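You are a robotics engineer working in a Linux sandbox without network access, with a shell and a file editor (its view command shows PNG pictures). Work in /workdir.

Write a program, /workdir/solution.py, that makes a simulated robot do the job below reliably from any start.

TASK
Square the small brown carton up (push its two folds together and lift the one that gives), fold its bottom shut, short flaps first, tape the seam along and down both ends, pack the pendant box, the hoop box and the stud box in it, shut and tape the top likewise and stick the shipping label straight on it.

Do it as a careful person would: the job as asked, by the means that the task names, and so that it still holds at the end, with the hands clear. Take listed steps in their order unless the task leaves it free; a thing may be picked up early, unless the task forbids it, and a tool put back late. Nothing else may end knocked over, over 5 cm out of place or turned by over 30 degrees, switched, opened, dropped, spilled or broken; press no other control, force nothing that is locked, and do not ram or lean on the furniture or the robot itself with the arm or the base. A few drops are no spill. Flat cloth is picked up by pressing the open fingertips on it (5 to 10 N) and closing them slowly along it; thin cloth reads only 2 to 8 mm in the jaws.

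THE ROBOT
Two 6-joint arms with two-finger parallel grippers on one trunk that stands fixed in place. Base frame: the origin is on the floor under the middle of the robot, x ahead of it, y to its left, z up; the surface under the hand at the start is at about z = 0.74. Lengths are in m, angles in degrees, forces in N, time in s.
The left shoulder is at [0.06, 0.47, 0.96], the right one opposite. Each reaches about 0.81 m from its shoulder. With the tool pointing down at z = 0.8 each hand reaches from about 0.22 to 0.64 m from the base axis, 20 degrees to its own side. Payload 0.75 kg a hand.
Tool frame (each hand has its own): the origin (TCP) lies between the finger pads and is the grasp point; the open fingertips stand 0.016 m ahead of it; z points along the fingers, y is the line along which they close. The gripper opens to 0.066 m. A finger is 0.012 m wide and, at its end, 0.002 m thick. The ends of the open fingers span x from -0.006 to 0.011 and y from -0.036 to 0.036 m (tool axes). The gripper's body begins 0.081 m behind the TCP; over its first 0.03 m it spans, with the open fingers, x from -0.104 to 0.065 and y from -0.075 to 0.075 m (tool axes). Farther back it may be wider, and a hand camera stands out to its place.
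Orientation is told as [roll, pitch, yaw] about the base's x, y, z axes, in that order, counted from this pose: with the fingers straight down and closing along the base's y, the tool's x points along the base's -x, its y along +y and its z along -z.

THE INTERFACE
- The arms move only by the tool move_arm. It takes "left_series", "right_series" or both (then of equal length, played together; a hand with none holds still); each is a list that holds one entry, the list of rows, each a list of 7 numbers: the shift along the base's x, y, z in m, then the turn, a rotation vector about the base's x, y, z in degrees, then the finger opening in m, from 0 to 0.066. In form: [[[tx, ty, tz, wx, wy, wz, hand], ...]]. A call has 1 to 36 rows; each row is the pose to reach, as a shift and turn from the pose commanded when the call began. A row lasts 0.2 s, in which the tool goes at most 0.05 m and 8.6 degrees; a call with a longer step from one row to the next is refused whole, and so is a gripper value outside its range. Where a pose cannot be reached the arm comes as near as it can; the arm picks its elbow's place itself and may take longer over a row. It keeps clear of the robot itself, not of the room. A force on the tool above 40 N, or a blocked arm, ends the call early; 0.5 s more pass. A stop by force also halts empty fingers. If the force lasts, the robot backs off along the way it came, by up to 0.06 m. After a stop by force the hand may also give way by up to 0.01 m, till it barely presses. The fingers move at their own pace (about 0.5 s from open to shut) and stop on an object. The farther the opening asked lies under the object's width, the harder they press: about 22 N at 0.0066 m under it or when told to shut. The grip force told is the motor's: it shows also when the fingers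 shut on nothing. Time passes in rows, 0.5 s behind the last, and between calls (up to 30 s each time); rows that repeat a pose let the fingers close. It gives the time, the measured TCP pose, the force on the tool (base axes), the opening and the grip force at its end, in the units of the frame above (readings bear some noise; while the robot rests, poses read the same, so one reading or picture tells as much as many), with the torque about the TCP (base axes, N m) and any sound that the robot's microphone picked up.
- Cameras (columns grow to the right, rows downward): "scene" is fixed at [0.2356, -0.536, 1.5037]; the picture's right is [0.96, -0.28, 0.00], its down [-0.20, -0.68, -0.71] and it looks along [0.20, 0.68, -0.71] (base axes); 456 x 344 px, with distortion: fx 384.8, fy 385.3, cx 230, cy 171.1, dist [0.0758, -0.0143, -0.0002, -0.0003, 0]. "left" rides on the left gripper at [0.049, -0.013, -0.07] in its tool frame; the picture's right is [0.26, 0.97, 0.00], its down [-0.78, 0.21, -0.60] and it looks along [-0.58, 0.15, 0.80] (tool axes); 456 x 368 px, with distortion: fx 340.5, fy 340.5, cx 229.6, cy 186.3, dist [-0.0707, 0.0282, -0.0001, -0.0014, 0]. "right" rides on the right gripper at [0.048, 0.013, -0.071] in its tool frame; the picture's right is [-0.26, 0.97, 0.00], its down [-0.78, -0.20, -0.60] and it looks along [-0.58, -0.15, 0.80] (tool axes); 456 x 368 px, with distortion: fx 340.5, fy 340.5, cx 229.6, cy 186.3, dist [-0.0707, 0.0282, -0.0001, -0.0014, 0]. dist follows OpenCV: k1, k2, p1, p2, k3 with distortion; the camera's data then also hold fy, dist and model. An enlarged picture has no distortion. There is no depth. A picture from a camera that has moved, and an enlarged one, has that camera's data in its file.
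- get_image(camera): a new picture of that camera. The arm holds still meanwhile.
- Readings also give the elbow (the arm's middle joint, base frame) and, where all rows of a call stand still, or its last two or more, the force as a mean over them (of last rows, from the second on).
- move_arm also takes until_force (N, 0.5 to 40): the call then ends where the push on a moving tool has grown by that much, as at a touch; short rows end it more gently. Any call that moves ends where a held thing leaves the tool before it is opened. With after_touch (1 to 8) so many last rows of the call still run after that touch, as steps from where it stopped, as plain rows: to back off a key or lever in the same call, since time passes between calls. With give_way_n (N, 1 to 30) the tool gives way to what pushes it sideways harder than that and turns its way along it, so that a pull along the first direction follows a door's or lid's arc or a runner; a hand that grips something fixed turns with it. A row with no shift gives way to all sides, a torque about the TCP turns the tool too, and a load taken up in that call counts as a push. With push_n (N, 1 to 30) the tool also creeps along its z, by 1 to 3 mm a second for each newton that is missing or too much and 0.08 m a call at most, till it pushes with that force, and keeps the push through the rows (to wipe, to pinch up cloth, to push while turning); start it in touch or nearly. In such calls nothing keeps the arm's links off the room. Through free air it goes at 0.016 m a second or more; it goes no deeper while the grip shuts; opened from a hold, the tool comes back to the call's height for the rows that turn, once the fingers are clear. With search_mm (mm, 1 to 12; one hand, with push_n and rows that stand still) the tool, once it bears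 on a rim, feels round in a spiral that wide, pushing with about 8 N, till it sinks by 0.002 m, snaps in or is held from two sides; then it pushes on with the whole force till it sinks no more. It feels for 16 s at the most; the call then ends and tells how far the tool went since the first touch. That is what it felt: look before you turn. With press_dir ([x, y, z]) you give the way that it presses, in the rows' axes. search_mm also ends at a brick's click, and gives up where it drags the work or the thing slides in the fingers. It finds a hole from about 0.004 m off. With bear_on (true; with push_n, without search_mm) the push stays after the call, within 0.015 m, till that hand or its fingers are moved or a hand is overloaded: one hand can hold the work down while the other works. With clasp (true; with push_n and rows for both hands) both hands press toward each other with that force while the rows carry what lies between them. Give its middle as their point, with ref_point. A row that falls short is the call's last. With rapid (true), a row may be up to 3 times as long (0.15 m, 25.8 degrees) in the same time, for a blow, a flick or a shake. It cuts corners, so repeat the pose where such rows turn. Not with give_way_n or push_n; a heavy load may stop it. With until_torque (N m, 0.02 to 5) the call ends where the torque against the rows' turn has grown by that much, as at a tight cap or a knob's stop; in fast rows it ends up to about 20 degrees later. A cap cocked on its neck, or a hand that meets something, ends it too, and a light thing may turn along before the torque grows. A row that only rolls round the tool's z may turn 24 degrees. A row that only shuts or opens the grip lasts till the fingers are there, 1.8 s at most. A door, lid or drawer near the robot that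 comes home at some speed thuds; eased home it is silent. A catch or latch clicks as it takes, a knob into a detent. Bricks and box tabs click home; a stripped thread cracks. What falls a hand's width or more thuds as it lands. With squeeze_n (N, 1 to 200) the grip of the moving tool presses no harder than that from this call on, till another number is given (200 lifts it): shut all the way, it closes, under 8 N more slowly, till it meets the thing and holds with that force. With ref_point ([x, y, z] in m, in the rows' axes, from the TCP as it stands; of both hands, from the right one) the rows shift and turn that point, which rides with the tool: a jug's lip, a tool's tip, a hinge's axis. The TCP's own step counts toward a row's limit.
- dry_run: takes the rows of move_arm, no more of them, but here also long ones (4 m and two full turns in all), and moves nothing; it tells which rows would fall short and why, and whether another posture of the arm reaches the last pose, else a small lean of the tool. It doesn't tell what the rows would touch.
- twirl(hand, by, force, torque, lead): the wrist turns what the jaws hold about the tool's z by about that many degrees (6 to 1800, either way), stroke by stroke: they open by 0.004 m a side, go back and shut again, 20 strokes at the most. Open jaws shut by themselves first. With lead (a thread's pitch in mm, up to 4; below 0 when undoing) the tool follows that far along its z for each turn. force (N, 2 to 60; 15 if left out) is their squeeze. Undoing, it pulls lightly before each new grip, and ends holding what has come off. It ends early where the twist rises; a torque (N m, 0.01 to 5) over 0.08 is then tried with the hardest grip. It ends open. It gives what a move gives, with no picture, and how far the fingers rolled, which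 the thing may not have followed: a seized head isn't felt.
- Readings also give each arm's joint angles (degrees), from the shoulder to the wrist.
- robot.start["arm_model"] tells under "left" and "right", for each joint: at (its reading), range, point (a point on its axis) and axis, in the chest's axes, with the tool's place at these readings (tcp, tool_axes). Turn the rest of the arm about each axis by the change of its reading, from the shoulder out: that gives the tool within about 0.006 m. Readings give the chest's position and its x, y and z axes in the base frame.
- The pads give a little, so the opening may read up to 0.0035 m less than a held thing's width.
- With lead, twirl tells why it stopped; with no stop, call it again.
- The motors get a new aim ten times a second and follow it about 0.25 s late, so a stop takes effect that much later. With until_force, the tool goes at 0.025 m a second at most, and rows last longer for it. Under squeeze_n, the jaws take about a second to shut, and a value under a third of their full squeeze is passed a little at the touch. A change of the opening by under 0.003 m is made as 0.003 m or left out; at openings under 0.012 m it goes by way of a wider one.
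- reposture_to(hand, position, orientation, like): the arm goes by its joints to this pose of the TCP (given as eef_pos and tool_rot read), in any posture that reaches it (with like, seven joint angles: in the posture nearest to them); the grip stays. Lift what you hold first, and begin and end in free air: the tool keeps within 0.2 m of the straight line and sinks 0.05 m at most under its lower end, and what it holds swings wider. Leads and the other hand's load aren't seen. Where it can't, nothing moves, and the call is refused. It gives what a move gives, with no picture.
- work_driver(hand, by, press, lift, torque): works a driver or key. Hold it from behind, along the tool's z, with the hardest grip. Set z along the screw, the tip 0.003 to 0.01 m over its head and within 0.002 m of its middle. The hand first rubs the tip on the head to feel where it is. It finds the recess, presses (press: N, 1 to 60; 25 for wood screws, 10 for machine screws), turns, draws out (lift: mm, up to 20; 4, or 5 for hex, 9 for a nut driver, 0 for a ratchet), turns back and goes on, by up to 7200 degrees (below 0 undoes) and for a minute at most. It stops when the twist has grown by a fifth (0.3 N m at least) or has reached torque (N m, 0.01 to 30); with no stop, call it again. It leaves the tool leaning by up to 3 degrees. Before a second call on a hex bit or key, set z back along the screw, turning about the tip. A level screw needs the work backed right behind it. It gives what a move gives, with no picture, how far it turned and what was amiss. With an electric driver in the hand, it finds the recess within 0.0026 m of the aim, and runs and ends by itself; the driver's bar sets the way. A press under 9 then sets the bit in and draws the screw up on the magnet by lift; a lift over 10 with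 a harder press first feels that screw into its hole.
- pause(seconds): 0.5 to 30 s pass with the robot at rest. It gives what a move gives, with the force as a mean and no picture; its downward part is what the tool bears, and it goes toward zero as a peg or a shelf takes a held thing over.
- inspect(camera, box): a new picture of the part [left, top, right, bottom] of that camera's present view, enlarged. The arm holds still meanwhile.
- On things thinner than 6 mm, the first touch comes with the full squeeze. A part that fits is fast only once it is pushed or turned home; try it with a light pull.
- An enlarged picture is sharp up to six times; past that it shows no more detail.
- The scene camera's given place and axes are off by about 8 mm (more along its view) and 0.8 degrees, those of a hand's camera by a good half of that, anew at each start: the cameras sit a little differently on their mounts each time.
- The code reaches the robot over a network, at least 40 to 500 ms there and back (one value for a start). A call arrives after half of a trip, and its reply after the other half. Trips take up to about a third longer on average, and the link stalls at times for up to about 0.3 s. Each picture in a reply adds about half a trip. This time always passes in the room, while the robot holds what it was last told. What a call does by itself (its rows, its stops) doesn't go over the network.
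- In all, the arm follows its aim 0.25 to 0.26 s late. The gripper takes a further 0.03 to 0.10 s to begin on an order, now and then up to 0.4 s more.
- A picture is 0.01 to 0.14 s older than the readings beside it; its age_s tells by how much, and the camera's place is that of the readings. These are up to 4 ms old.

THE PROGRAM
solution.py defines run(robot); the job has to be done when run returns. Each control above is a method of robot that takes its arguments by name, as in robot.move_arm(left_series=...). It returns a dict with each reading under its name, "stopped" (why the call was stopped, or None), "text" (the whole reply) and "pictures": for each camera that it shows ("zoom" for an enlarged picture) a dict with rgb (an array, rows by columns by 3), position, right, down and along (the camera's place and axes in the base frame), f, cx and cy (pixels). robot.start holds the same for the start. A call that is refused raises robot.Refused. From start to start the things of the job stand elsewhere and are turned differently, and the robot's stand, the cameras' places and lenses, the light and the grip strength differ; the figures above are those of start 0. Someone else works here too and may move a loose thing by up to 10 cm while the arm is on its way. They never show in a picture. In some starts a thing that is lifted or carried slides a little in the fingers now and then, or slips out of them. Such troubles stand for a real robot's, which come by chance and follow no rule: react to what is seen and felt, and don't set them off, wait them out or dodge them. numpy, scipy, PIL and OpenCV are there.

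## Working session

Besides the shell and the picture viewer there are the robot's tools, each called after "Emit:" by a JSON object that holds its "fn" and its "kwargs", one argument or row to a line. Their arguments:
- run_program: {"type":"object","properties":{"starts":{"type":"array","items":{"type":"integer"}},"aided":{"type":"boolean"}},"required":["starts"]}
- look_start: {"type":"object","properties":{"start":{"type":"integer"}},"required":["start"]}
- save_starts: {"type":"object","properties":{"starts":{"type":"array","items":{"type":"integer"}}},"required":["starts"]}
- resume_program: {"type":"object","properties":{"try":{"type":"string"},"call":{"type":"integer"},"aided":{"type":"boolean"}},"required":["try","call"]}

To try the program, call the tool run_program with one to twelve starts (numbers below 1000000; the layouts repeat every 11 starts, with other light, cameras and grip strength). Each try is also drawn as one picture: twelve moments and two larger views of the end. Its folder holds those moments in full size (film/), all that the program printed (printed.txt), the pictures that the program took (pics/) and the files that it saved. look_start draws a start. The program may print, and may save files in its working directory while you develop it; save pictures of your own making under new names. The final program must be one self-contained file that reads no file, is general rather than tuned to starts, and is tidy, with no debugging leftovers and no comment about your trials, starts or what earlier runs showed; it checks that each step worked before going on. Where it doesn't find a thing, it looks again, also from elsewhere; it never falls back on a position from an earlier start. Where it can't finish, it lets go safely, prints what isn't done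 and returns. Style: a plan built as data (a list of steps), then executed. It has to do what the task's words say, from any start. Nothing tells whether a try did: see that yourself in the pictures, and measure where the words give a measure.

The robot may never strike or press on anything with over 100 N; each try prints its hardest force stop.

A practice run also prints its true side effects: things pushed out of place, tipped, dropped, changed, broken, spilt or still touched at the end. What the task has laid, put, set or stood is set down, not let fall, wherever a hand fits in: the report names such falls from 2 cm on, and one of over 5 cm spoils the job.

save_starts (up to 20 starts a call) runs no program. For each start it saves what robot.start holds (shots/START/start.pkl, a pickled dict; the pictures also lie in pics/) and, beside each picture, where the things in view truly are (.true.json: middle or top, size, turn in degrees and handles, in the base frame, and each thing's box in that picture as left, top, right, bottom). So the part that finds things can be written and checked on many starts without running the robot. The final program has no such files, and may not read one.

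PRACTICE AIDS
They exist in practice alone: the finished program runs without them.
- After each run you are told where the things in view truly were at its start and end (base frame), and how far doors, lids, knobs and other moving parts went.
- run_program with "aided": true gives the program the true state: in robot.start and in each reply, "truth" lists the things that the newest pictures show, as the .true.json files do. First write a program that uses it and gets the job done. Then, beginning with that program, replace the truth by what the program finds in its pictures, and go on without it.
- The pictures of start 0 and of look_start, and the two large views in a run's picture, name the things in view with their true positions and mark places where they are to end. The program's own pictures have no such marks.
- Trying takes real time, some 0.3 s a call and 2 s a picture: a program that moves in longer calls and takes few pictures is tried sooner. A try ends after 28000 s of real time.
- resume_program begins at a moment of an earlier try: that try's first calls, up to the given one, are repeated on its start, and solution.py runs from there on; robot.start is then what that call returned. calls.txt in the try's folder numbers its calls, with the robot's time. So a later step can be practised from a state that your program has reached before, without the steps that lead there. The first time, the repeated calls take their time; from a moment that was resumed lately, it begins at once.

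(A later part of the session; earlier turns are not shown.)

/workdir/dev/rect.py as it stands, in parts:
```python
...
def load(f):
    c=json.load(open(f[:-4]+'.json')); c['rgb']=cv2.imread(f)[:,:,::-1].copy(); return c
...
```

```bash
cd /workdir; cat dev/aid.py; echo -------; cat dev/x0.py; echo -------; cat dev/x.py; echo ------; cat solution.py
```

```text
"""practice aids: truth, marks, logs"""
import pickle, sys, glob
import numpy as np
np.set_printoptions(precision=3,suppress=True,linewidth=170)
for f in sorted(glob.glob('/workdir/src/[a-y]_*.py')): exec(compile(open(f).read(),f,'exec'))
OFFSETS={7:([-.22,-.25,-.41,3.76,-3.23,1.15],[-.15,.04,.28,-3.52,-.44,-3.88])}
GAUGE=[-1.46,np.array([0.008,0,0])]
def to_kin(t):
    t=dict(t); M=spin(GAUGE[0])
    for k in ('centre','top','pivot','handles'):
        if k in t: t[k]=np.array(t[k])@M.T+GAUGE[1]
    if 'axis' in t: t['axis']=M@t['axis']
    if 'yaw' in t: t['yaw']+=GAUGE[0]
    return t
_call=Bot.call
def call(s,name,**a):
    r=_call(s,name,**a); s.n=getattr(s,'n',0)+1
    if not hasattr(s,'truth'): s.truth={}
    for t in r.get('truth',[]): s.truth[t['name'].replace('small brown ','')]=to_kin(t)
    for l in r['text'].split('\n'):
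        if l and 'left_eef_pos' in r and not l.startswith(('left_','right_','time_s','chest','left joints allow','right joints allow','stopped: None','stops so far','taken')): print('   #',l[:160])
    return r
Bot.call=call
Hand.__repr__=lambda s:f"{s.side[0]} {s.pos} lag {np.round(s.lag*1000).astype(int)} F {np.round(s.force).astype(int)} w {s.width:.4f}"
KEYS=('command','way','sag','w','p','R','q','offset','load')
def mark(B,name,**memo):
    print('== mark',name,'call',B.n,'t',B.last['time_s'])
    pickle.dump({'n':B.n,'truth':B.truth,'memo':memo,**{h.side:{k:getattr(h,k) for k in KEYS} for h in B.hands}},open(f'mark_{name}.pkl','wb'))
def restore(B,run,name):
    d=pickle.load(open(f'/workdir/runs/{run}/mark_{name}.pkl','rb')); B.truth=d['truth']; B.n=d['n']
    for h in B.hands: h.__dict__.update(d[h.side])
    return d['memo']
def pic(B,cam='scene',box=None):
    r=B.call('get_image',camera=cam) if box is None else B.call('inspect',camera=cam,box=[int(b) for b in box])
    return list(r['pictures'].values())[0]
def proj(c,P):
    P=np.asarray(P,float)-np.array(c['position']); z=P@np.array(c['along']); x=P@np.array(c['right'])/z; y=P@np.array(c['down'])/z
    return np.stack([c['f']*x+c['cx'],c.get('fy',c['f'])*y+c['cy']],-1)
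def zoom(B,P,half):
    if not hasattr(B,'scene'): B.scene=pic(B)
    c=B.scene; u,v=proj(c,P); d=half*c['f']/((np.array(P)-c['position'])@np.array(c['along'])); H,W=c['rgb'].shape[:2]
    return pic(B,'scene',[max(0,u-d),max(0,v-d*0.76),min(W,u+d),min(H,v+d*0.76)])
def carton_from(truth):
    E={k[7:]:v for k,v in truth.items() if k.startswith('carton ') and 'pivot' in v}
    phi=[(180-v['now'] if k=='back wall' else v['now']) for k,v in E.items() if 'wall' in k]
    phi=phi[0] if phi else 90.
    c,s=cos(phi),sin(phi); a=np.array([0.1,0,0]); b=0.075*np.array([c,0,s]); v=np.array([0,1.,0]); n=np.array([s,0,-c])
    M={'right wall':(a-b,-v),'back wall':(a+b,-v),'left wall':(b-a,-v)}
    for nm,sg in (('bottom',-1),('top',1)):
        M[f'front {nm} flap']=(-b+sg*0.0457*v-[0,0,0.0015],sg*a/0.1); M[f'back {nm} flap']=(b+sg*0.0457*v+[0,0,0.002],-sg*a/0.1)
        M[f'left {nm} flap']=(-a+sg*0.0418*v-0.002*n,-sg*b/0.075); M[f'right {nm} flap']=(a+sg*0.0418*v+0.002*n,sg*b/0.075)
    P=np.array([M[k][0] for k in E]); Q=np.array([E[k]['pivot'] for k in E])
    R=Rotation.align_vectors(np.vstack([Q-Q.mean(0),[0.03*np.array(E[k]['axis']) for k in E]]),np.vstack([P-P.mean(0),[0.03*M[k][1] for k in E]]))[0].as_matrix()
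    return Q.mean(0)-R@P.mean(0),R,phi,{k[0]+k.split()[1][0].replace('b','B'):v['now'] for k,v in sorted(E.items()) if 'flap' in k}
def true_carton(B,quiet=False,look=True):
    if look: B.truth={k:v for k,v in getattr(B,'truth',{}).items() if 'carton' not in k}; pic(B)
    o,R,phi,fl=carton_from(B.truth)
    if not quiet: print(f"  t{B.last['time_s']:.0f} c",o.round(3),f'yaw {heading(R[:,0]):.0f} uz {R[2,0]:.2f} vz {R[2,1]:.2f} nz {R[2,2]:.2f} phi {phi:.0f}',' '.join(f'{k}:{v:.0f}' for k,v in fl.items() if abs(v)>2.5))
    return o,R,phi
LOG=[]
_play=Bot.play
def play_(s,tracks,*a,**o):
    ok=_play(s,tracks,*a,**o)
    if ok:
        for h in tracks: LOG.append((h.side,h.command,h.q_read,h.force,h.reading('ft_torque'),h.way))
        pickle.dump(LOG,open('log.pkl','wb'))
    return ok
Bot.play=play_
-------
class Rim:
    def __init__(s,B,z): s.B=B; s.z=z; s.look()
    def look(s):
        c,M,phi=true_carton(s.B); u=unit(M[:,0]*[1,1,0]); s.u=u*-np.sign(u[1]); s.n=np.cross(UP,s.u); s.c=at_height(c,s.z)
        s.B.blocks['carton']=Block(s.c,(0.208,0.158),s.z+0.08,heading(s.u))
def flank(hinge,inward,course,x,z,lean,w):
    A=tilt(course,lean,180); return by_tip(hinge+x*inward+z*UP+0.006*A[:,0],A,w)
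PATH=[(-.02,.11,88),(.015,.10,88),(.015,.082,88),(.055,.069,88),(.072,.055,88),(.078,.038,82),(.07,.018,74),(.055,.002,66)]

def settle(B,goals,most=0.02,n=3):
    for _ in range(n):
        err={h:h.pos-g for h,g in goals.items()}
        if max(norm(e) for e in err.values())<0.0015: break
        B.play({h:[(goals[h]+np.clip(h.p-e-goals[h],-most,most),)] for h,e in err.items()})
def edge(hinge,inward,course,a,lean,w,up=0,back=0,s=0.018):
    A=tilt(course,lean,180); at=hinge+arc(90-a,inward,0.076)+up*UP-back*inward
    return by_tip(at+(0.006+0.123*s)*A[:,0]+s*A[:,2],A,w)
def track(B,tracks,most=0.015,gain=0.8,say=None,**o):
    fix={h:np.zeros(3) for h in tracks}
    for k in range(max(map(len,tracks.values()))):
        B.play({h:[(t[k][0]+fix[h],*t[k][1:])] for h,t in tracks.items()},**o)
        for h,t in tracks.items(): fix[h]=np.clip(fix[h]-gain*(h.pos-t[k][0]),-most,most)
        if say: print(k,*[f'{h.side[0]} err {np.round(1000*(h.pos-t[k][0]))} F {np.round(h.force)}' for h,t in tracks.items()]); true_carton(B)
ROLLER=np.array([0.141,-0.05,0])
def graspG(tau): z=np.array([sin(tau),0,-cos(tau)]); return frame(z,np.cross(Y,z))
def gun_axes(s,th):
    x=-UP*cos(th)-s*sin(th); y=-s*cos(th)+UP*sin(th); return np.column_stack([x,y,np.cross(x,y)])
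def true_gun(B,guess):
    t=B.truth['red tape gun']; c=np.array(t['centre']); h=np.array(t['handles'][0])
    def res(x):
        R=turn(x)@guess
        return np.r_[(c+R@[-0.0934,-0.017,0]-h)/0.0005,(np.degrees(np.arccos(R[2,2]))-t['tilt'])/0.4,wrap(heading(R[:,0])-t['yaw'])*np.hypot(R[0,0],R[1,0])/0.5,x/4]
    return c,turn(least_squares(res,np.zeros(3),loss='soft_l1').x)@guess
def in_hand(B,h,Gt,cam='left'):
    B.truth.pop('red tape gun',0); pic(B,cam)
    c,G=true_gun(B,h.rot@Gt.T); t,Gt=G.T@(h.pos-c),G.T@h.rot
    print('  gun: tcp',t,'tau %.0f'%atan(Gt[0,2],-Gt[2,2]),'y',Gt[:,1],'roller',c+G@ROLLER,'w',h.width); return t,Gt
def outline_gun(t,Gt):
    P=np.array([(x,y,z) for x,y in ((0.153,-0.0625),(0.153,-0.037),(0.07,0.05),(0.0335,0.064),(0.0335,-0.044),(-0.15,-0.017)) for z in (-0.028,0.028)])
    return (P-t)@Gt
def gun_on_table(B,cam='scene'):
    B.truth.pop('red tape gun',0); pic(B,cam); g=B.truth['red tape gun']; print('gun',g['centre'],g['yaw'],g['tilt']); return np.array(g['centre']),spin(g['yaw'])
if 'FAKE' in globals():
    def in_hand(B,h,Gt,cam='left'): return np.array([-0.05,-0.016,0]),Gt
    def gun_on_table(B,cam='scene'): return np.array([0.424,0.49,0.769]),spin(8.5)
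P3=lambda *a: np.array(a,float)
def clasp_poses(B,c,A,gap,t,off=np.zeros(3)):
    """A: carton axes (u,v,n); the tools lean by t toward +v"""
    out={}
    for h in B.hands:
        Q=A@frame(P3(h.sign*cos(t),sin(t),0),-Y); out[h]=by_tip(c+A@(off-h.sign*gap*X),Q,OPEN)
    return out
-------
exec(open('/workdir/dev/x0.py').read())
def run(robot):
    B=Bot(robot); L,R=B.hands; restore(B,'061_start7','upright')
    B.travel(L,[(P3(0.36,0.38,1.0),DOWN)]); B.fly(R,(R.p+[0,-0.03,0.12],))
    def boxes():
        pic(B); pic(B,'right'); print('   ',[(k,np.round([(t['centre']-K.c)@K.u,(t['centre']-K.c)@K.n,t['centre'][2]],3).tolist(),round(t['yaw']),t['tilt']) for k,t in B.truth.items() if k in('stud box','pendant box')])
    K=Rim(B,0.83)
    for name,sg in (('stud box',1),('pendant box',-1)):
        B.travel(R,[(P3(0.3,-0.5,0.92),DOWN,OPEN)]); pic(B,'right'); t=B.truth[name]; p=at_height(t['centre'],0.772); A=tilt(wrap(t['yaw'],180),0)
        B.fly(R,(p+0.03*UP,A)); B.go(R,(p,),step=0.006); B.grip(R,0); p=P3(0.31,-0.4,0.772); B.fly(R,(R.p+0.015*UP,),(p+0.015*UP,),(None,tilt(90,0))); B.go(R,(p,),step=0.006); B.grip(R,OPEN); B.fly(R,(p+0.1*UP,))
        pic(B,'right'); t=B.truth[name] if 'FAKE' not in globals() else dict(centre=p,yaw=90); y=wrap(t['yaw']-90,180)+90; p=at_height(t['centre'],0.774)+0.008*toward(y); A=tilt(y,22)
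        B.fly(R,(p+0.03*UP,A)); B.fly(R,(p+0.02*UP,A),step=0.005); B.go(R,(p,),step=0.006); settle(B,{R:p}); B.grip(R,0); print(R)
        K.look(); A=tilt(heading(K.n),22); at=lambda u,z,w=None:(at_height(K.c+u*sg*K.u+0.028*K.n,z),A,w)
        B.fly(R,(p+0.195*UP,)); B.fly(R,at(0.013,0.97)); B.fly(R,at(0.013,0.92),step=0.015); B.fly(R,at(0.013,0.9),step=0.01);  B.fly(R,at(0.013,0.88),step=0.01); print(R,R.q)
        for z in (0.80,0.79,0.785): B.go(R,at(0.013,z),step=0.008); print(z,R); true_carton(B)
        boxes(); B.grip(R,OPEN); B.go(R,at(0.013,0.815),step=0.008); boxes(); B.fly(R,at(-0.015,0.815),step=0.008); B.grip(R,0.008); B.go(R,at(-0.017,0.785),at(-0.024,0.785),step=0.005); print(R)
        B.go(R,at(0.0,0.785,OPEN),at(0.011,0.785,OPEN),step=0.002); print(R); B.go(R,at(0,0.82),step=0.008); K.look(); boxes(); B.fly(R,at(0,0.95))
        B.fly(R,(P3(0.3,-0.3,0.95),))
    mark(B,'packed')
------
import sys; sys.path.insert(0,'/workdir/dev')
exec(open('/workdir/dev/aid.py').read())
exec(open('/workdir/dev/x.py').read())
```

```bash
cd /workdir; cat dev/x049.py; echo -------; cat dev/x055.py; echo -------; cat dev/x057.py; echo ------; cat dev/st.py; echo ------; cat dev/fake.py
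```

```text
exec(open('/workdir/dev/x0.py').read())
def run(robot):
    B=Bot(robot); L,R=B.hands; restore(B,'044_start7','short')
    K=Rim(B,0.9035)
    F=lambda h,*a: flank(K.c+h.sign*-0.102*K.u,h.sign*K.u,heading(h.sign*K.u),*a,0.04)
    B.play({h:[F(h,0.05,-0.002,60)] for h in B.hands},step=0.006,swing=3)
    settle(B,{h:h.p for h in B.hands})
    B.go(L,F(L,0.045,0.025,66),F(L,0.03,0.05,70),step=0.012); B.fly(L,F(L,0.0,0.11,70)); K.look()
    def V(a,up=0,side=0.048): 
        A=frame(-UP+0.2*K.n,-K.n); return by_tip(K.c-0.067*K.u+arc(90-a,K.u,0.067)+side*K.n+(up+0.002)*UP,A,OPEN)
    T=[V(50,0.06,0.03),V(50,0.012),V(50),V(60),V(75),V(95)]
    B.travel(L,T,ignore=['carton']); B.fly(L,T[1]); print(L)
    B.go(L,*T[2:],step=0.005); print(L,R); true_carton(B,1)
    B.go(R,F(R,0.04,0.02,66),F(R,0.0,0.05,70),step=0.012); B.fly(R,F(R,-0.05,0.09,75)); K.look()
    mark(B,'held'); pic(B,'left')
    E=lambda a,lean,*k: edge(K.c-0.077*K.n+0.004*UP+0.05*K.u,K.n,heading(K.n)+30,a,lean,0,*k)
    G=[E(0,88,0.03,0.04),E(0,88,0.02,0.01),E(0,88,0.003,0.01),E(22,88,-0.004),E(42,88,-0.005),E(58,82,-0.003),E(75,73),E(92,64),E(92,64)]
    B.travel(R,G,ignore=['carton']); B.fly(R,G[1]); B.go(R,*G[2:5],step=0.008); print(R,L); true_carton(B)
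    if R.lag[2]>0.016: return
    B.fly(L,(L.p+0.105*UP-0.02*K.n,)); true_carton(B)
    track(B,{R:G[5:]},step=0.008,swing=3,say=1)
    K.look(); mark(B,'A')
    def V(a,off=0.007,up=0):
        A=frame(-UP+0.55*K.n,-K.n); return by_tip(K.c+0.077*K.n+(0.004+up)*UP+arc(90-a,-K.n,np.interp(a,[0,40],[0.06,0.055]))+arc(180-a,-K.n,off)-0.045*K.u,A,OPEN)
    T=[V(0,0.04,0.03),V(0,0.04),V(0,0.025),V(20,0.012),V(40),V(60,0.005),V(78,0.003),V(93,0.002),V(93,0.002)]
    B.fly(L,T[0]); B.fly(L,T[1]); print(L,L.q)
    track(B,{L:T[2:]},step=0.008,say=1,most=0.008)
    zoom(B,K.c+0.03*UP,0.22)
    B.go(L,V(70),V(50),V(35),V(35,0.01,0.05),step=0.015); true_carton(B)
    B.go(R,E(70,73),E(50,80),E(35,85),E(35,85,0.02),step=0.015); B.fly(R,E(35,85,0.04,0.08)); B.fly(L,(L.p+[0,0.2,0],));  true_carton(B)
    zoom(B,K.c+0.03*UP,0.22)
    mark(B,'tent')
-------
exec(open('/workdir/dev/x0.py').read())
def run(robot):
    B=Bot(robot); L,R=B.hands; m=restore(B,'052_start7','ready'); t,Gt=m['t'],m['Gt']
    K=Rim(B,0.9035)
    def at(u,z,th,n=0): G=gun_axes(-K.u,th); return K.c+u*K.u+n*K.n+(0.006+z)*UP+G@(t-ROLLER),G@Gt
    B.hop(L,[q for q in L.postures(*at(0.145,0,8)) if q[4]>0][0]); B.fly(L,at(0.135,-0.018,8)); B.fly(L,at(0.128,-0.018,8)); print(L)
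    def step(*a,look=0):
        B.go(L,*[at(*k) for k in a],step=0.005,swing=2); pic(B); c,G=true_gun(B,L.rot@Gt.T); r=c+G@ROLLER-K.c
        print(a[-1],'roller u %.4f n %.4f z %.4f'%(r@K.u,r@K.n,r[2]-0.006),'G',turn_of(G@gun_axes(-K.u,a[-1][2]).T).round(),L); true_carton(B,look=False)
        if look: zoom(B,K.c+a[-1][0]*0.8*K.u,0.09)
    B.go(R,(R.p-0.012*UP,),step=0.004); print(R)
    step((0.10,-0.018,8,0.012),(0.085,-0.018,8,0.022)); step((0.085,-0.004,9,0.022)); step((0.092,0.008,10,0.018)); step((0.094,0.014,12,0.01),look=1); step((0.09,0.005,13,0.008),(0.088,-0.012,14,0.005)); step((0.05,-0.014,22,0.005),look=1)
    mark(B,'ontop',t=t,Gt=Gt)
    B.go(R,(R.p+0.032*UP,),(R.p-0.1*K.n+0.032*UP+0.02*K.u,),step=0.012); B.go(R,(R.p+[0,-0.2,0],))
    step((0.0,-0.014,22),look=1); step((-0.07,-0.014,22),look=1)
    mark(B,'mid',t=t,Gt=Gt)
-------
exec(open('/workdir/dev/x0.py').read())
def run(robot):
    B=Bot(robot); L,R=B.hands; m=restore(B,'055_start7','mid'); t,Gt=m['t'],m['Gt']
    K=Rim(B,0.9035)
    def at(u,z,th,n=0): G=gun_axes(-K.u,th); return K.c+u*K.u+n*K.n+(0.006+z)*UP+G@(t-ROLLER),G@Gt
    A=tilt(heading(-K.u),80,180); T=[by_tip(K.c+0.16*K.u-0.045*UP,A,OPEN),by_tip(K.c+0.107*K.u-0.045*UP,A,OPEN)]
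    B.travel(R,T,ignore=['carton']); B.fly(R,(R.p,)); B.fly(R,T[1],step=0.01); print(R)
    B.fly(L,at(-0.055,0.04,22),step=0.01)
    goal=[q for q in L.postures(*at(-0.065,0.04,50)) if q[4]<0][0]; q0=L.q; rl=Gt.T@(ROLLER-t); P=K.c-0.06*K.u+0.046*UP
    for f in np.linspace(0,1,6)[1:]:
        q=q0+(goal-q0)*f
        def res(x): p,A=L.fk(np.r_[x,q[3:]]); return p+A@rl-P
        B.hop(L,np.r_[least_squares(res,q[:3]).x,q[3:]])
    def step(*a,look=0):
        B.go(L,*[at(*k) for k in a],step=0.005,swing=2); pic(B); c,G=true_gun(B,L.rot@Gt.T); r=c+G@ROLLER-K.c
        print(a[-1],'roller u %.4f n %.4f z %.4f'%(r@K.u,r@K.n,r[2]-0.006),'G',turn_of(G@gun_axes(-K.u,a[-1][2]).T).round(),L); true_carton(B,look=False)
        if look: zoom(B,K.c-0.09*K.u,0.09)
    B.fly(L,at(-0.065,0.03,55)); zoom(B,K.c-0.09*K.u,0.09)
    step((-0.065,-0.014,55)); step((-0.1,-0.014,60),look=1); mark(B,'edge',t=t,Gt=Gt)
    step((-0.122,-0.008,63)); step((-0.122,-0.014,65)); step((-0.105,-0.03,65),look=1);  step((-0.095,-0.055,65),look=1); mark(B,'wall',t=t,Gt=Gt)
    step((-0.095,-0.055,55)); step((-0.095,-0.055,48)); step((-0.1,-0.055,42),look=1)
    step((-0.14,-0.055,45)); step((-0.18,-0.0,45),look=1)
------
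from util import *
def tcp(tip,R): return np.array(tip,float)-0.016*R[:,2]
def true_carton(B,cams=('scene',),quiet=False):
    B.truth={k:v for k,v in B.truth.items() if 'carton' not in k}
    for c in cams: B.pic(c)
    E={k[7:]:v for k,v in B.truth.items() if k.startswith('carton ') and 'pivot' in v}
    phi=[(180-v['now'] if k=='back wall' else v['now']) for k,v in E.items() if 'wall' in k]
    phi=phi[0] if phi else 90.
    c,s=np.cos(np.radians(phi)),np.sin(np.radians(phi)); a=np.array([0.1,0,0]); b=0.075*np.array([c,0,s]); v=np.array([0,1.,0]); n=np.array([s,0,-c])
    M={'right wall':(a-b,-v),'back wall':(a+b,-v),'left wall':(b-a,-v)}
    for nm,sg in (('bottom',-1),('top',1)):
        M[f'front {nm} flap']=(-b+sg*0.0457*v-[0,0,0.0015],sg*a/0.1); M[f'back {nm} flap']=(b+sg*0.0457*v+[0,0,0.002],-sg*a/0.1)
        M[f'left {nm} flap']=(-a+sg*0.0418*v-0.002*n,-sg*b/0.075); M[f'right {nm} flap']=(a+sg*0.0418*v+0.002*n,sg*b/0.075)
    P=np.array([M[k][0] for k in E]); Q=np.array([E[k]['pivot'] for k in E])
    R=Rot.align_vectors(np.vstack([Q-Q.mean(0),[0.03*np.array(E[k]['axis']) for k in E]]),np.vstack([P-P.mean(0),[0.03*M[k][1] for k in E]]))[0].as_matrix()
    o=Q.mean(0)-R@P.mean(0)
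    if not quiet: print(f"  t{B.last['time_s']} carton",o.round(3),'u',R[:,0].round(2),'v',R[:,1].round(2),'phi',round(phi,1),' '.join(k[0]+k.split()[1][0].replace('b','B')+f":{v['now']:.0f}" for k,v in sorted(E.items()) if 'flap' in k and abs(v['now'])>2))
    return o,R,phi

def Rz(a): return rv([0,0,a])
def yaw_of(u): return np.degrees(np.arctan2(u[1],u[0]))
def wrap(a): return (a+180)%360-180
def arc(phi,u,r=0.15): return r*(np.cos(np.radians(phi))*u+np.sin(np.radians(phi))*UP)
def park(B): B.play({B.L:[([0.33,0.42,1.05],R0)],B.R:[([0.33,-0.42,1.05],R0)]},free=True)
def move_box(B,h,name,dest,yaw):
  for k in range(3):
    t=B.truth[name]; y=(t['yaw']-(45 if h.side=='right' else -45)+90)%180-90+(45 if h.side=='right' else -45)
    R=Rz(y)@R0; p=np.array(t['centre'])+0.007*UP
    B.fly(h,(p+0.12*UP,R,0.066),(p+0.05*UP,)); B.go(h,p,v=0.02); B.go(h,w=0)
    R1=Rz(yaw)@R0; d=np.array([*dest,p[2]])
    B.fly(h,(p+0.045*UP,),(d+0.045*UP,R1))
    if h.width<0.04: B.fly(h,(h.p+0.1*UP,None,0.066)); B.fly(h,([0.33,-0.42,1.05],R0)); B.pic(); continue
    B.go(h,d-0.002*UP,v=0.012); B.go(h,w=0.066); B.fly(h,(d+0.12*UP,)); return
def touch(B,h,d,dist,step=0.003):
    """steps along d until something stands in the way"""
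    log=[]; F=-h.force@d
    for k in range(int(dist/step)):
        a=h.pos; B.go(h,h.p+step*d); m=(h.pos-a)@d; log.append(f'{m*1000:.1f}/{-h.force@d:.0f}')
        lost=m<0.0006 and -h.force@d>F+3; F=-h.force@d
        if lost: break
    print('  touch',h.side[0],h.pos,' '.join(log)); return lost
def touch_down(B,h,tip,R,w,z=T):
    p=tcp([tip[0],tip[1],z+0.014],R)
    B.fly(h,(p+0.07*UP,R,w),(p+0.02*UP,)); B.go(h,p,v=0.01); return touch(B,h,-UP,0.045)
def slide_blank(B,goal,gyaw):
    L=B.L
    for k in range(3):
        o,Rc,phi=true_carton(B); u=Rc[:,0]; c=o-0.075*u; yaw=yaw_of(u)
        d=np.r_[np.array(goal)-c[:2],0]; a=wrap(gyaw-yaw)
        if np.linalg.norm(d)<0.02 and abs(a)<6: break
        touch_down(B,L,c+0.02*u,Rz(yaw)@R0,0.066,T+0.01)
        p=L.p; B.play({L:[(p,)]*3+[(p+d+(Rz(a)@u-u)*0.02+0.004*unit(d),Rz(a)@L.R)]},v=0.012,wv=3,push_n=7); print(L)
        B.go(L,L.p+0.05*UP); B.jump(L,L.pos+[0,0.15,0.15],R0)
def begin(B):
    for h in (B.L,B.R): B.jump(h,h.pos+0.02*UP,R0)
def open_blank(B):
    L,R=B.L,B.R
    o,Rc,phi=true_carton(B); yaw=yaw_of(Rc[:,0]); u=Rz(yaw)[:,0]; c=o-0.075*u
    touch_down(B,L,c-0.12*u,tilt(yaw,19,180),0); print(L)
    touch_down(B,R,c+0.27*u,tilt(yaw+180,15),0); z=R.pos[2]; B.go(R,np.r_[R.p[:2],z+0.005])
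    for k in range(14):
        p=R.p-0.005*u; p[2]+=(z+0.005-R.pos[2])*(1 if k==0 else 0.7)
        B.go(R,p)
        if R.dp@u>0.005: break
    print(k,R,L.force)
    tip=R.pos+0.016*R.R[:,2]-0.015*u; h=tip-arc(2,u)
    def at(a): Q=tilt(yaw+180,15+a*0.25); return tcp(h+arc(a,u)+0.009*u*np.clip((a-35)/30,0,1)-0.003*UP*np.clip((a-35)/30,0,1),Q),Q
    B.play({R:[at(a) for a in (10,20,30)]},v=0.01); print(R,L); true_carton(B)
    B.play({R:[at(a) for a in (40,50,60,70,77)]},v=0.01); print(R,L); true_carton(B)
    B.play({R:[at(a) for a in range(70,29,-10)]},v=0.02); B.fly(R,(R.p+0.07*u+0.02*UP,)); 
def hinge_of(B,quiet=False):
    o,Rc,phi=true_carton(B,quiet=quiet); yaw=yaw_of(Rc[:,0]); u=Rz(yaw)[:,0]
    h=o+0.1*u-0.5*arc(phi,u); h[2]=T+0.002
    return h,u,yaw,phi
def feel(B,h,d,n=14,z=None,lag=0.005):
    """steps sideways until the hand lags"""
    for k in range(n):
        p=h.p+0.005*d
        if z is not None: p[2]+=(z-h.pos[2])*0.7
        B.go(h,p)
        if k and -h.dp@d>lag: return k
def overbend(B,top):
    L,R=B.L,B.R
    h,u,yaw,phi=hinge_of(B); assert phi>15
    def pose(F,t):
        Q=tilt(yaw+180,t,90); y=Q[:,1]*-np.sign(Q[:,1]@u)
        return tcp(F-0.033*y,Q),Q,0.066
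    a0=18; F=h+arc(a0,u)-0.03*u+0.006*UP
    B.fly(R,pose(F+0.03*u+0.07*UP,20),pose(F+0.04*UP,20)); B.play({R:[pose(F,20)]},v=0.012); true_carton(B)
    p=R.p; k=feel(B,R,-u,z=R.p[2]); print(k,R); B.pic('right'); F=F+(R.p-p)-arc(a0,u); true_carton(B)
    def at(a,dz=0,t=20): return pose(F+arc(a,u)+dz*UP,t)
    B.play({R:[at(a,0.002) for a in range(a0+8,51,8)]+[at(60,0.001),at(70,0,18),at(76,-0.003,15),at(78,-0.008,12)]},v=0.01); print(R,L.force); true_carton(B)
    B.go(L,L.p-0.02*u+0.012*UP,v=0.01); B.fly(L,(L.p-0.1*u+0.04*UP,),(L.p-0.15*u+0.15*UP,))
    B.play({R:[at(a,np.interp(a,[100,120],[-0.008,0]),np.interp(a,[80,110,136],[12,10,16])) for a in (90,100,110,120,130,top)]},v=0.01); print(R); true_carton(B)
    B.play({R:[at(a,0.004,14) for a in range(top-10,89,-10)]},v=0.01)
    B.fly(R,(R.p+0.04*u+0.06*UP,),(R.p+0.2*u+0.08*UP,)); true_carton(B)
def level(R):
    """nearest frame whose axes are level or plumb"""
    k=np.argmax(abs(R[2])); M=R.copy(); M[:,k]=UP*np.sign(R[2,k]); j=(k+1)%3
    M[:,j]=unit(M[:,j]*[1,1,0]); M[:,(k+2)%3]=np.cross(M[:,k],M[:,j]); return M
def stand_up(B,goal):
    L,R=B.L,B.R; c,M,phi=true_carton(B); u,v,n=level(M).T; t=np.radians(15)
    def both(c,A,gap):
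        out={}
        for h,sg in ((L,1),(R,-1)):
            Q=A@frame(sg*np.cos(t)*u+np.sin(t)*v,x=-v); out[h]=(tcp(c+A@(0.022*n-sg*gap*u),Q),Q,0.066)
        return out
    def run(seq,**kw): B.play({h:[both(*s)[h] for s in seq] for h in (L,R)},**kw); print(L,'\n',R)
    I=np.eye(3)
    for h in (L,R):
        p,Q,w=both(c+0.08*UP,I,0.17)[h]; B.go(h,h.p+0.05*UP,w=0.066); B.jump(h,p,Q,like=[30,25,135,135,75,-80])
    run([(c,I,0.15),(c,I,0.125)],free=True); run([(c,I,0.094)],v=0.01); true_carton(B)
    g=np.r_[goal,T+0.122]; A=lambda a: Rz(wrap(-90-yaw_of(u))*a/90)@rv(-a*u)
    run([(c+0.09*UP,I,0.094)],v=0.02); true_carton(B)
    run([((c+0.09*UP)*(1-a/90)+(g+0.045*UP)*a/90,A(a),0.094) for a in range(10,91,10)],wv=5); true_carton(B)
    run([(g-0.002*UP,A(90),0.094)],v=0.008); true_carton(B)
    run([(g,A(90),0.12)],v=0.008); run([(g+0.02*UP,A(90),0.17)],free=True); true_carton(B)
class Ends:
    def __init__(s,B,rim):
        s.B=B; s.rim=rim; s.look()
    def look(s):
        c,M,phi=true_carton(s.B); u=level(M)[:,0]; s.u=u*-np.sign(u[1]); s.c=np.r_[c[:2],s.rim]
    def inward(s,h): return s.u if h.side=='left' else -s.u
    def flap(s,h,a,off=0.004,t=38):
        i=s.inward(h); Q=tilt(yaw_of(i),t,180); r=np.interp(a,[0,90],[0.05,0.045])
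        return tcp(s.c-0.1*i+arc(90-a,i,r)+arc(180-a,i,off),Q),Q,0.066
    def wall(s,h,off,depth=0.015,t=55):
        i=s.inward(h); Q=tilt(yaw_of(i),t,180)
        return tcp(s.c-(0.104+off)*i-depth*UP,Q),Q,0.066
class Flaps:
    """the four flaps that point up"""
    def __init__(s,B,rim): s.B=B; s.rim=rim; s.look()
    def look(s):
        c,M,phi=true_carton(s.B); u=level(M)[:,0]; s.u=u*-np.sign(u[1]); s.n=np.cross(UP,s.u); s.c=np.r_[c[:2],s.rim]
    def hinge(s,k):
        i,d,z={'left':(s.u,0.1,0),'right':(-s.u,0.1,0),'near':(s.n,0.077,0.004),'far':(-s.n,0.077,0.004)}[k]
        return s.c-d*i+z*UP,i
    def pinch(s,h,k,lean,top,side=0):
        B=s.B; hinge,i=s.hinge(k); ax=np.cross(UP,i); e=ax*np.sign(ax@([0.06,0.47 if h is B.L else -0.47,0]-hinge))
        Q0=frame(-UP*np.cos(np.radians(lean))-e*np.sin(np.radians(lean)),x=e)
        def at(a,w,r=0.056): M=rv(a*ax); return hinge+side*e+M@(0.056*UP+(r-0.056)*Q0[:,2]/Q0[2,2]),M@Q0,w
        B.fly(h,(np.r_[h.p[:2],max(h.p[2],s.rim+0.13)],),at(0,0.066,0.125),at(0,0.066,0.11)); B.play({h:[at(0,0.066)]},v=0.015); B.go(h,w=0); print(k,h)
        B.play({h:[at(a,0) for a in np.linspace(0,top,5)[1:]]},wv=3); true_carton(B)
        B.play({h:[at(top*0.7,0.03)]}); B.fly(h,at(top*0.55,0.04,0.125)); s.look()
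    def push(s,h,k,Q,a0,top,r=0.05,side=0,hold=0):
        B=s.B; hinge,i=s.hinge(k)
        def at(a,off=0.004): return tcp(hinge+side*s.u+arc(90-a,i,r)+arc(180-a,i,off),Q),Q,0
        p=at(a0,0.025)[0]
        B.fly(h,(np.r_[h.p[:2],max(h.p[2],s.rim+0.13)],),(np.r_[p[:2],s.rim+0.12],Q,0),at(a0,0.025))
        B.play({h:[at(a) for a in np.linspace(a0,60,5)]},v=0.012); print(k,h); true_carton(B)
        B.play({h:[at(a) for a in np.linspace(60,top,6)]},v=0.012); print(k,h); true_carton(B)
        for _ in range(hold): B.note(B.robot.pause(seconds=30))
        B.play({h:[at(a,0.008) for a in np.linspace(top,40,6)]},v=0.02); B.fly(h,(np.r_[h.p[:2],s.rim+0.12],)); s.look()
------
"""runs dev/x.py against an ideal robot, to catch slips and reach errors: fake.py run markname"""
import sys,pickle,os,json,glob,copy
exec(open('/workdir/dev/aid.py').read())
os.chdir('/tmp')
class Fake:
    class Refused(Exception): pass
    def __init__(s,run,name):
        k=int(run.split('start')[1]); s.start=pickle.load(open(f'/workdir/shots/{k}/start.pkl','rb')); s.B=Bot(s); s.S=dict(s.start); s.rows=0; s.calls=0; s.pics=0
        s.T={}
        for f in sorted(glob.glob(f'/workdir/shots/{k}/pics/*.true.json')):
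            for t in json.load(open(f))['things']: s.T[t['name']]=t
        s.q={h.side:h.q_read for h in s.B.hands}; s.w={'left':.066,'right':.066}
        if name:
            d=pickle.load(open(f'/workdir/runs/{run}/mark_{name}.pkl','rb'))
            for h in s.B.hands: s.q[h.side]=d[h.side]['q']-d[h.side]['offset']; s.w[h.side]=d[h.side]['w']
            s.T={('small brown '+n if n.startswith('carton') else n):dict(t,name=('small brown '+n if n.startswith('carton') else n)) for n,t in d['truth'].items()}
        s.cmd={h.side:h.fk(s.q[h.side]) for h in s.B.hands}
        s.start=s.reply()
    def reply(s,**k):
        r=dict(s.S,stopped=None,text='',**k)
        for h in s.B.hands:
            p,A=h.fk(s.q[h.side]); r[h.side+'_eef_pos']=list(p); r[h.side+'_tool_rot']=list(Rotation.from_matrix(A@DOWN).as_euler('xyz',True))
            r[h.side+'_joint angles']=list(np.insert(s.q[h.side],2,0)); r[h.side+'_gripper_width']=s.w[h.side]
        return r
    def move_arm(s,**a):
        s.calls+=1
        for h in s.B.hands:
            if h.side+'_series' in a:
                p0,A0=s.cmd[h.side]; rows=a[h.side+'_series'][0]; assert len(rows)<=36
                for r in rows:
                    pose=p0+r[:3],turn(r[3:6])@A0; qs=h.postures(*pose)
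                    if qs:
                        q=min(qs,key=lambda q:abs(q-s.q[h.side]).max())
                        if abs(q-s.q[h.side]).max()>30: print('   ! jump',h.side,s.q[h.side].round(),q.round())
                        s.q[h.side]=q
                    else: print('   ! no ik',h.side,pose[0])
                s.cmd[h.side]=pose; s.w[h.side]=r[6]
        s.rows+=len(rows); return s.reply()
    def reposture_to(s,hand,position,orientation,like):
        s.calls+=1; h=s.B.hands[hand=='right']; s.q[hand]=np.delete(like,2); s.cmd[hand]=h.fk(s.q[hand]); return s.reply()
    def pause(s,seconds): return s.reply()
    def get_image(s,camera): s.pics+=1; return {'text':'','pictures':{camera:s.S['pictures'][camera]},'truth':list(s.T.values())}
    def inspect(s,camera,box): return s.get_image(camera)
F=Fake(sys.argv[1],sys.argv[2] if len(sys.argv)>2 else None); FAKE=True
exec(open('/workdir/dev/x.py').read())
run(F); print('calls',F.calls,'rows',F.rows,'pics',F.pics)
```

```bash
cd /workdir; cat dev/ba.py; echo -------; cat dev/util.py; echo ------; cat dev/show.sh dev/mont.py; python3 -c "
import json
for t in json.load(open('shots/7/pics/000_scene.true.json')): print(t)" 2>&1 | cut -c1-400
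```

```text
import sys; sys.path.insert(0,'/workdir/dev')
from st import *
from scipy.sparse.csgraph import connected_components
from scipy.sparse import coo_matrix
def axes(c): return Rot.from_matrix(np.column_stack([c['right'],c['down'],c['along']])).as_matrix()
def rays(c,uv):
    Km=np.array([[c['f'],0,c['cx']],[0,c.get('fy',c['f']),c['cy']],[0,0,1]])
    x=cv2.undistortPoints(np.asarray(uv,float).reshape(-1,1,2),Km,np.array(c.get('dist',[0.]*5),float))[:,0]
    d=np.c_[x,np.ones(len(x))]; return d/np.linalg.norm(d,axis=1,keepdims=True)
sift=cv2.SIFT_create(contrastThreshold=0.02,enable_precise_upscale=True)
def feats(c,hand):
    g=cv2.cvtColor(c['rgb'],cv2.COLOR_RGB2GRAY); m=np.full(g.shape,255,np.uint8)
    if hand:
        dark=(cv2.blur(c['rgb'].max(2),(3,3))<62).astype(np.uint8); n,lab=cv2.connectedComponents(dark)
        k=set(lab[-1])|set(lab[150:,0])|set(lab[150:,-1]); k.discard(0); m[cv2.dilate(np.isin(lab,list(k)).astype(np.uint8),np.ones((13,13)))>0]=0
    kp,de=sift.detectAndCompute(g,m)
    if de is None or len(kp)<3: return np.zeros((0,3)),np.zeros((0,128),np.float32),np.zeros(0)
    de=np.sqrt(de/de.sum(1,keepdims=True))
    return rays(c,[k.pt for k in kp]),de.astype(np.float32),np.array([k.size for k in kp])
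def meet(o1,d1,o2,d2):
    b=(d1*d2).sum(1); w=o2-o1; s=((d1@w)-b*(d2@w))/(1-b*b+1e-9); t=b*s-d2@w
    P,Q=o1+s[:,None]*d1,o2+t[:,None]*d2; return (P+Q)/2,np.linalg.norm(P-Q,axis=1),s,t
def tracks(D):
    F=[feats(d['pic'],d['cam']!='scene') for d in D]; off=np.cumsum([0]+[len(f[0]) for f in F]); E=[]
    for i in range(len(D)):
        for j in range(i):
            if D[i]['cam']=='scene'==D[j]['cam'] or min(len(F[i][0]),len(F[j][0]))<8: continue
            S=F[i][1]@F[j][1].T; a=np.argsort(-S,1)[:,:2]; r=np.arange(len(S)); d=np.sqrt(np.maximum(2-2*S[r[:,None],a],0))
            k=np.flatnonzero((d[:,0]<0.8*d[:,1])&(S.argmax(0)[a[:,0]]==r)); m=a[k,0]
            if len(k)<8: continue
            ci,cj=D[i]['pic'],D[j]['pic']
            P,gap,s,t=meet(np.array(ci['position']),F[i][0][k]@axes(ci).T,np.array(cj['position']),F[j][0][m]@axes(cj).T)
            ok=gap<0.06; k,m=k[ok],m[ok]
            if len(k)<8: continue
            x,y=F[i][0][k],F[j][0][m]
            Em,inl=cv2.findEssentialMat(x[:,:2]/x[:,2:],y[:,:2]/y[:,2:],np.eye(3),cv2.RANSAC,0.99,0.002)
            if inl is None or inl.sum()<8: continue
            inl=inl.ravel()>0; E+=list(zip(off[i]+k[inl],off[j]+m[inl]))
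    E=np.array(E); n,lab=connected_components(coo_matrix((np.ones(len(E)),E.T),shape=(off[-1],)*2),directed=False)
    view=np.repeat(np.arange(len(D)),np.diff(off)); ray=np.vstack([f[0] for f in F])
    keep=np.bincount(lab)[lab]>=3; key=lab*1000+view; u,inv,cnt=np.unique(key,return_inverse=True,return_counts=True); keep&=cnt[inv]==1
    keep&=np.bincount(lab,keep)[lab]>=3
    return view[keep],np.unique(lab[keep],return_inverse=True)[1],ray[keep]
def resid(O,A,view,tr,ray,w):
    d=np.einsum('nij,nj->ni',A[view],ray); o=O[view]; M=(np.eye(3)-d[:,:,None]*d[:,None,:])*w[:,None,None]
    H=np.zeros((tr.max()+1,3,3)); b=np.zeros((tr.max()+1,3)); np.add.at(H,tr,M); np.add.at(b,tr,np.einsum('nij,nj->ni',M,o))
    P=np.linalg.solve(H+1e-9*np.eye(3),b[...,None])[...,0]; v=np.einsum('nji,nj->ni',A[view],P[tr]-o)
    return (v[:,:2]/np.maximum(v[:,2:],0.03)-ray[:,:2]/ray[:,2:])*340,P
def solve(poses,x,sig,obs,n=12,verbose=False):
    w=np.ones(len(obs[0]))
    for it in range(n):
        e,P=resid(*poses(x),*obs,w); r=np.linalg.norm(e,axis=1); c=max(0.7,1.2*np.median(r)); w=1/(1+(r/c)**2)**(1 if it<4 else 2)+1e-6
        e,P=resid(*poses(x),*obs,w); sw=np.sqrt(w)[:,None]
        J=np.stack([((resid(*poses(x+np.eye(len(x))[k]*sig[k]*1e-3),*obs,w)[0]-e)*sw).ravel()*1e3 for k in range(len(x))],1)
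        H=J.T@J/c**2+np.eye(len(x)); x=x-sig*np.linalg.solve(H,J.T@(e*sw).ravel()/c**2+x/sig)
        if verbose: print(it,np.median(r).round(2),(r<1.5).mean().round(2))
    e,P=resid(*poses(x),*obs,w); r=np.linalg.norm(e,axis=1)
    return x,r,P,sig*np.sqrt(np.diag(np.linalg.inv(H)))
if __name__=='__main__':
    run=sys.argv[1]; D=pickle.load(open(f'/workdir/runs/{run}/data.pkl','rb'))[1:]
    obs=tracks(D); print(len(obs[0]),obs[1].max(),np.bincount(obs[0])); pickle.dump(obs,open(f'/tmp/obs_{run}.pkl','wb'))
-------
from core import *
CAM={'left':(np.array([0.049,-0.013,-0.07]),np.array([[0.26,0.97,0],[-0.78,0.21,-0.6],[-0.58,0.15,0.8]]).T),
     'right':(np.array([0.048,0.013,-0.071]),np.array([[-0.26,0.97,0],[-0.78,-0.2,-0.6],[-0.58,-0.15,0.8]]).T)}
def campose(side,eye,target,down):
    """tool pose for a camera at eye looking at target, picture's down near 'down'"""
    C=frame(np.array(target)-np.array(eye),y=down); c,Rc=CAM[side]; Rc=Rot.from_matrix(Rc).as_matrix()
    R=C@Rc.T; return np.array(eye)-R@c,R
def proj(c,P):
    P=np.asarray(P,float)-np.array(c['position']); z=P@np.array(c['along']); x=P@np.array(c['right'])/z; y=P@np.array(c['down'])/z
    if 'dist' in c:
        k1,k2,p1,p2,k3=c['dist']; r=x*x+y*y; f=1+k1*r+k2*r*r+k3*r**3
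        x,y=x*f+2*p1*x*y+p2*(r+2*x*x),y*f+p1*(r+2*y*y)+2*p2*x*y
    return np.stack([c['f']*x+c['cx'],c.get('fy',c['f'])*y+c['cy']],-1)
def zoom(B,P,half,cam='scene',c=None):
    c=c or B.scene; u,v=proj(c,P); d=half*c['f']/((np.array(P)-c['position'])@np.array(c['along']))
    H,W=c['rgb'].shape[:2]
    return B.pic(cam,[max(0,u-d),max(0,v-d*0.76),min(W,u+d),min(H,v+d*0.76)])
def tilt(heading,t,roll=0):
    """tool leaning t deg from straight down, pointing toward heading; roll 0: camera underneath"""
    return rv([0,0,heading])@rv([0,-t,0])@R0@rv([0,0,roll])
def angles(B):
    B.truth={}
    B.pic('scene')
    o=[]
    for n,t in sorted(B.truth.items()):
        if n.startswith('carton') and 'now' in t: o.append(''.join(w[0] if w!='bottom' else 'B' for w in n.split()[1:])+f":{t['now']:.0f}")
    c=B.truth.get('carton'); i=B.truth.get('carton inside')
    print('  t',B.last['time_s'],' '.join(o),'|',c and (c['centre'],c['yaw'],c['tilt']),i and (i['top'],i['yaw']))
UP=np.array([0,0,1.])
def gunR(alpha,th):
    s=np.array([np.cos(np.radians(alpha)),np.sin(np.radians(alpha)),0])
    t=np.radians(th); X=-UP*np.cos(t)-s*np.sin(t); Y=-s*np.cos(t)+UP*np.sin(t)
    return np.column_stack([X,Y,np.cross(X,Y)])

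def sols(K,p,R):
    out=[]; rng=np.random.default_rng(0)
    for k in range(16):
        q0=np.array([40,10,90,rng.uniform(-170,170),rng.uniform(-100,100),rng.uniform(-170,170)])
        q,e=K.ik(p,R,q0,80)
        if e<1e-3 and not any(abs(q-o).max()<3 for o in out): out.append(q)
    return sorted(out,key=lambda q:abs(q[3]))
ROLLER=np.array([0.141,-0.05,0])
def graspG(tau): return frame([np.sin(np.radians(tau)),0,-np.cos(np.radians(tau))],y=[0,1,0])
import sys as _s, io as _io
class Quiet:
    """keeps the run's reply short: the log goes to log.txt"""
    def __enter__(s): s.o=_s.stdout; _s.stdout=open('log.txt','w',buffering=1)
    def __exit__(s,*a): _s.stdout=s.o
from scipy.optimize import least_squares
def true_gun(B,guess):
    t=B.truth['red tape gun']; c=np.array(t['centre']); h=np.array(t['handles'][0])
    def res(x):
        R=rv(x)@guess
        f=(abs(R[2])*[0.1535,0.0625,0.029]).sum()
        return np.r_[(c+R@[-0.0934,-0.017,0]-h)/0.0005,(np.degrees(np.arccos(R[2,2]))-t['tilt'])/0.4,
                     ((np.degrees(np.arctan2(R[1,0],R[0,0]))-t['yaw']+180)%360-180)*np.hypot(R[0,0],R[1,0])/0.5,x/4]
    R=rv(least_squares(res,np.zeros(3),loss='soft_l1').x)@guess
    return c,R
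------
#!/bin/bash
# show.sh cols scale [grep pattern] [max]
D=$(ls -d /workdir/runs/* | tail -1); python3 /workdir/dev/mont.py $1 $2 $(ls $D/pics/*.png | grep -v /000_ | grep -E "${3:-.}" | ${4:-head -20})
import sys,glob
from PIL import Image, ImageDraw
def mont(fs,cols=3,out='/workdir/pics/m.png',scale=1.0):
    ims=[Image.open(f).convert('RGB') for f in fs]
    W=int(max(i.width for i in ims)*scale);H=int(max(i.height for i in ims)*scale)
    cols=min(cols,len(ims))
    im=Image.new('RGB',(W*cols,H*((len(ims)+cols-1)//cols)))
    for k,(f,i) in enumerate(zip(fs,ims)):
        i=i.resize((int(i.width*scale),int(i.height*scale)),Image.LANCZOS)
        ImageDraw.Draw(i).text((3,3),f.split('/')[-1][:-4],fill=(255,255,0))
        im.paste(i,((k%cols)*W,(k//cols)*H))
    im.save(out)
if __name__=='__main__':
    mont(sys.argv[3:],int(sys.argv[1]),scale=float(sys.argv[2]))
time_s
things
```

View /workdir/start0/pics/000_scene.png

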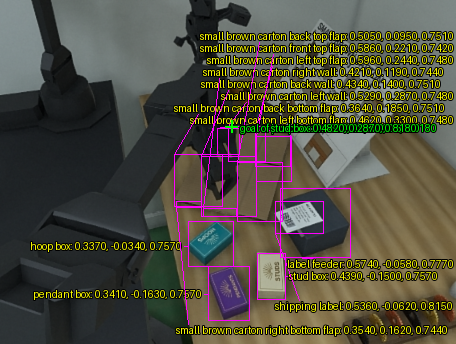

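```bash
cd /workdir; python3 -c "
import json
for t in json.load(open('shots/7/pics/000_scene.true.json'))['things']: print(t)" 2>&1 | cut -c1-330; ls shots/7/pics; cat shots/7/pics/000_scene.json; cat shots/7/pics/000_left.json; python3 dev/mont.py 4 1.0 shots/{0,1,2,3,4,5,6,7,8,9,10}/pics/000_scene.png
```

```text
{'name': 'pendant box', 'centre': [0.26, -0.044, 0.757], 'size': [0.09, 0.055, 0.034], 'yaw': 0.0, 'tilt': 0, 'foot_top_z': [0.74, 0.774], 'box': [215, 268, 260, 313]}
{'name': 'small brown carton inside', 'top': [0.33, 0.275, 0.818], 'size': [0.188, 0.138], 'yaw': -90.0}
{'name': 'hoop box', 'centre': [0.549, 0.082, 0.757], 'size': [0.09, 0.055, 0.034], 'yaw': -180.0, 'tilt': 0, 'foot_top_z': [0.74, 0.774], 'box': [296, 177, 340, 210]}
{'name': 'stud box', 'centre': [0.413, -0.146, 0.757], 'size': [0.09, 0.055, 0.034], 'yaw': 34.0, 'tilt': 0, 'foot_top_z': [0.74, 0.774], 'box': [305, 274, 346, 328]}
{'name': 'shipping label', 'centre': [0.563, -0.05, 0.815], 'size': [0.06, 0.09, 0.0], 'yaw': -90.0, 'tilt': 0, 'foot_top_z': [0.814, 0.816], 'box': [336, 205, 385, 243]}
{'name': 'small brown carton right wall', 'centre': [0.37, 0.1, 0.744], 'moves': 'turns', 'axis': [-1.0, 0.0, 0.0], 'pivot': [0.37, 0.175, 0.743], 'now': 2.0, 'shut_open': [90.0, 0.0]}
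{'name': 'small brown carton left wall', 'centre': [0.37, 0.3, 0.748], 'moves': 'turns', 'axis': [-1.0, 0.0, 0.0], 'pivot': [0.37, 0.225, 0.749], 'now': 2.0, 'shut_open': [90.0, 0.0], 'box': [189, 140, 242, 189]}
{'name': 'small brown carton back wall', 'centre': [0.37, 0.125, 0.751], 'moves': 'turns', 'axis': [-1.0, 0.0, 0.0], 'pivot': [0.37, 0.025, 0.749], 'now': 178.0, 'shut_open': [90.0, 0.0], 'box': [212, 176, 262, 253]}
{'name': 'small brown carton right bottom flap', 'centre': [0.29, 0.1, 0.744], 'handles': [[0.26, 0.124, 0.744]], 'moves': 'turns', 'axis': [0.0, 1.0, -0.03], 'pivot': [0.328, 0.1, 0.744], 'now': -0.0, 'shut_open': [90.0, 0.0], 'box': [221, 253, 248, 266]}
{'name': 'small brown carton left top flap', 'centre': [0.45, 0.3, 0.748], 'handles': [[0.48, 0.3, 0.748]], 'moves': 'turns', 'axis': [0.0, 1.0, -0.03], 'pivot': [0.412, 0.3, 0.748], 'now': 0.0, 'shut_open': [90.0, 0.0], 'box': [217, 131, 253, 176]}
{'name': 'small brown carton front top flap', 'centre': [0.454, 0.275, 0.742], 'handles': [[0.484, 0.275, 0.742]], 'moves': 'turns', 'axis': [0.0, -1.0, 0.0], 'pivot': [0.416, 0.275, 0.742], 'now': 0.0, 'shut_open': [90.0, 0.0]}
{'name': 'small brown carton back bottom flap', 'centre': [0.286, 0.125, 0.751], 'handles': [[0.256, 0.093, 0.751]], 'moves': 'turns', 'axis': [0.0, -1.0, 0.0], 'pivot': [0.324, 0.125, 0.751], 'now': 0.0, 'shut_open': [90.0, 0.0], 'box': [185, 190, 248, 266]}
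{'name': 'small brown carton right top flap', 'centre': [0.45, 0.1, 0.744], 'handles': [[0.48, 0.1, 0.744]], 'moves': 'turns', 'axis': [0.0, -1.0, 0.03], 'pivot': [0.412, 0.1, 0.744], 'now': -0.0, 'shut_open': [90.0, 0.0]}
{'name': 'small brown carton left bottom flap', 'centre': [0.29, 0.3, 0.748], 'handles': [[0.26, 0.276, 0.749]], 'moves': 'turns', 'axis': [0.0, -1.0, 0.03], 'pivot': [0.328, 0.3, 0.748], 'now': 0.0, 'shut_open': [90.0, 0.0], 'box': [165, 151, 212, 200]}
{'name': 'small brown carton back top flap', 'centre': [0.454, 0.125, 0.751], 'handles': [[0.484, 0.125, 0.751]], 'moves': 'turns', 'axis': [0.0, 1.0, 0.0], 'pivot': [0.416, 0.125, 0.751], 'now': 0.0, 'shut_open': [90.0, 0.0], 'box': [244, 176, 309, 230]}
{'name': 'small brown carton front bottom flap', 'centre': [0.286, 0.275, 0.742], 'handles': [[0.256, 0.307, 0.742]], 'moves': 'turns', 'axis': [0.0, 1.0, 0.0], 'pivot': [0.324, 0.275, 0.742], 'now': 0.0, 'shut_open': [90.0, 0.0], 'box': [164, 162, 212, 218]}
000_left.json
000_left.png
000_left.true.json
000_right.json
000_right.png
000_right.true.json
000_scene.json
000_scene.png
000_scene.true.json
{"position": [0.0985, -0.3564, 1.6534], "right": [0.8888, -0.4582, 0.0], "down": [-0.3683, -0.7145, -0.5948], "along": [0.2726, 0.5287, -0.8038], "f": 425.9, "cx": 230.0, "cy": 171.1, "fy": 426.5, "dist": [0.0758, -0.0143, -0.0002, -0.0003, 0], "model": "radial", "age_s": 0.029}{"position": [0.3475, 0.2557, 1.0964], "right": [-0.2536, 0.9671, 0.0169], "down": [0.7871, 0.1962, 0.5847], "along": [0.5623, 0.1615, -0.811], "f": 340.5, "cx": 229.6, "cy": 186.3, "fy": 340.5, "dist": [-0.0707, 0.0282, -0.0001, -0.0014, 0], "model": "radial", "age_s": 0.034}
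```

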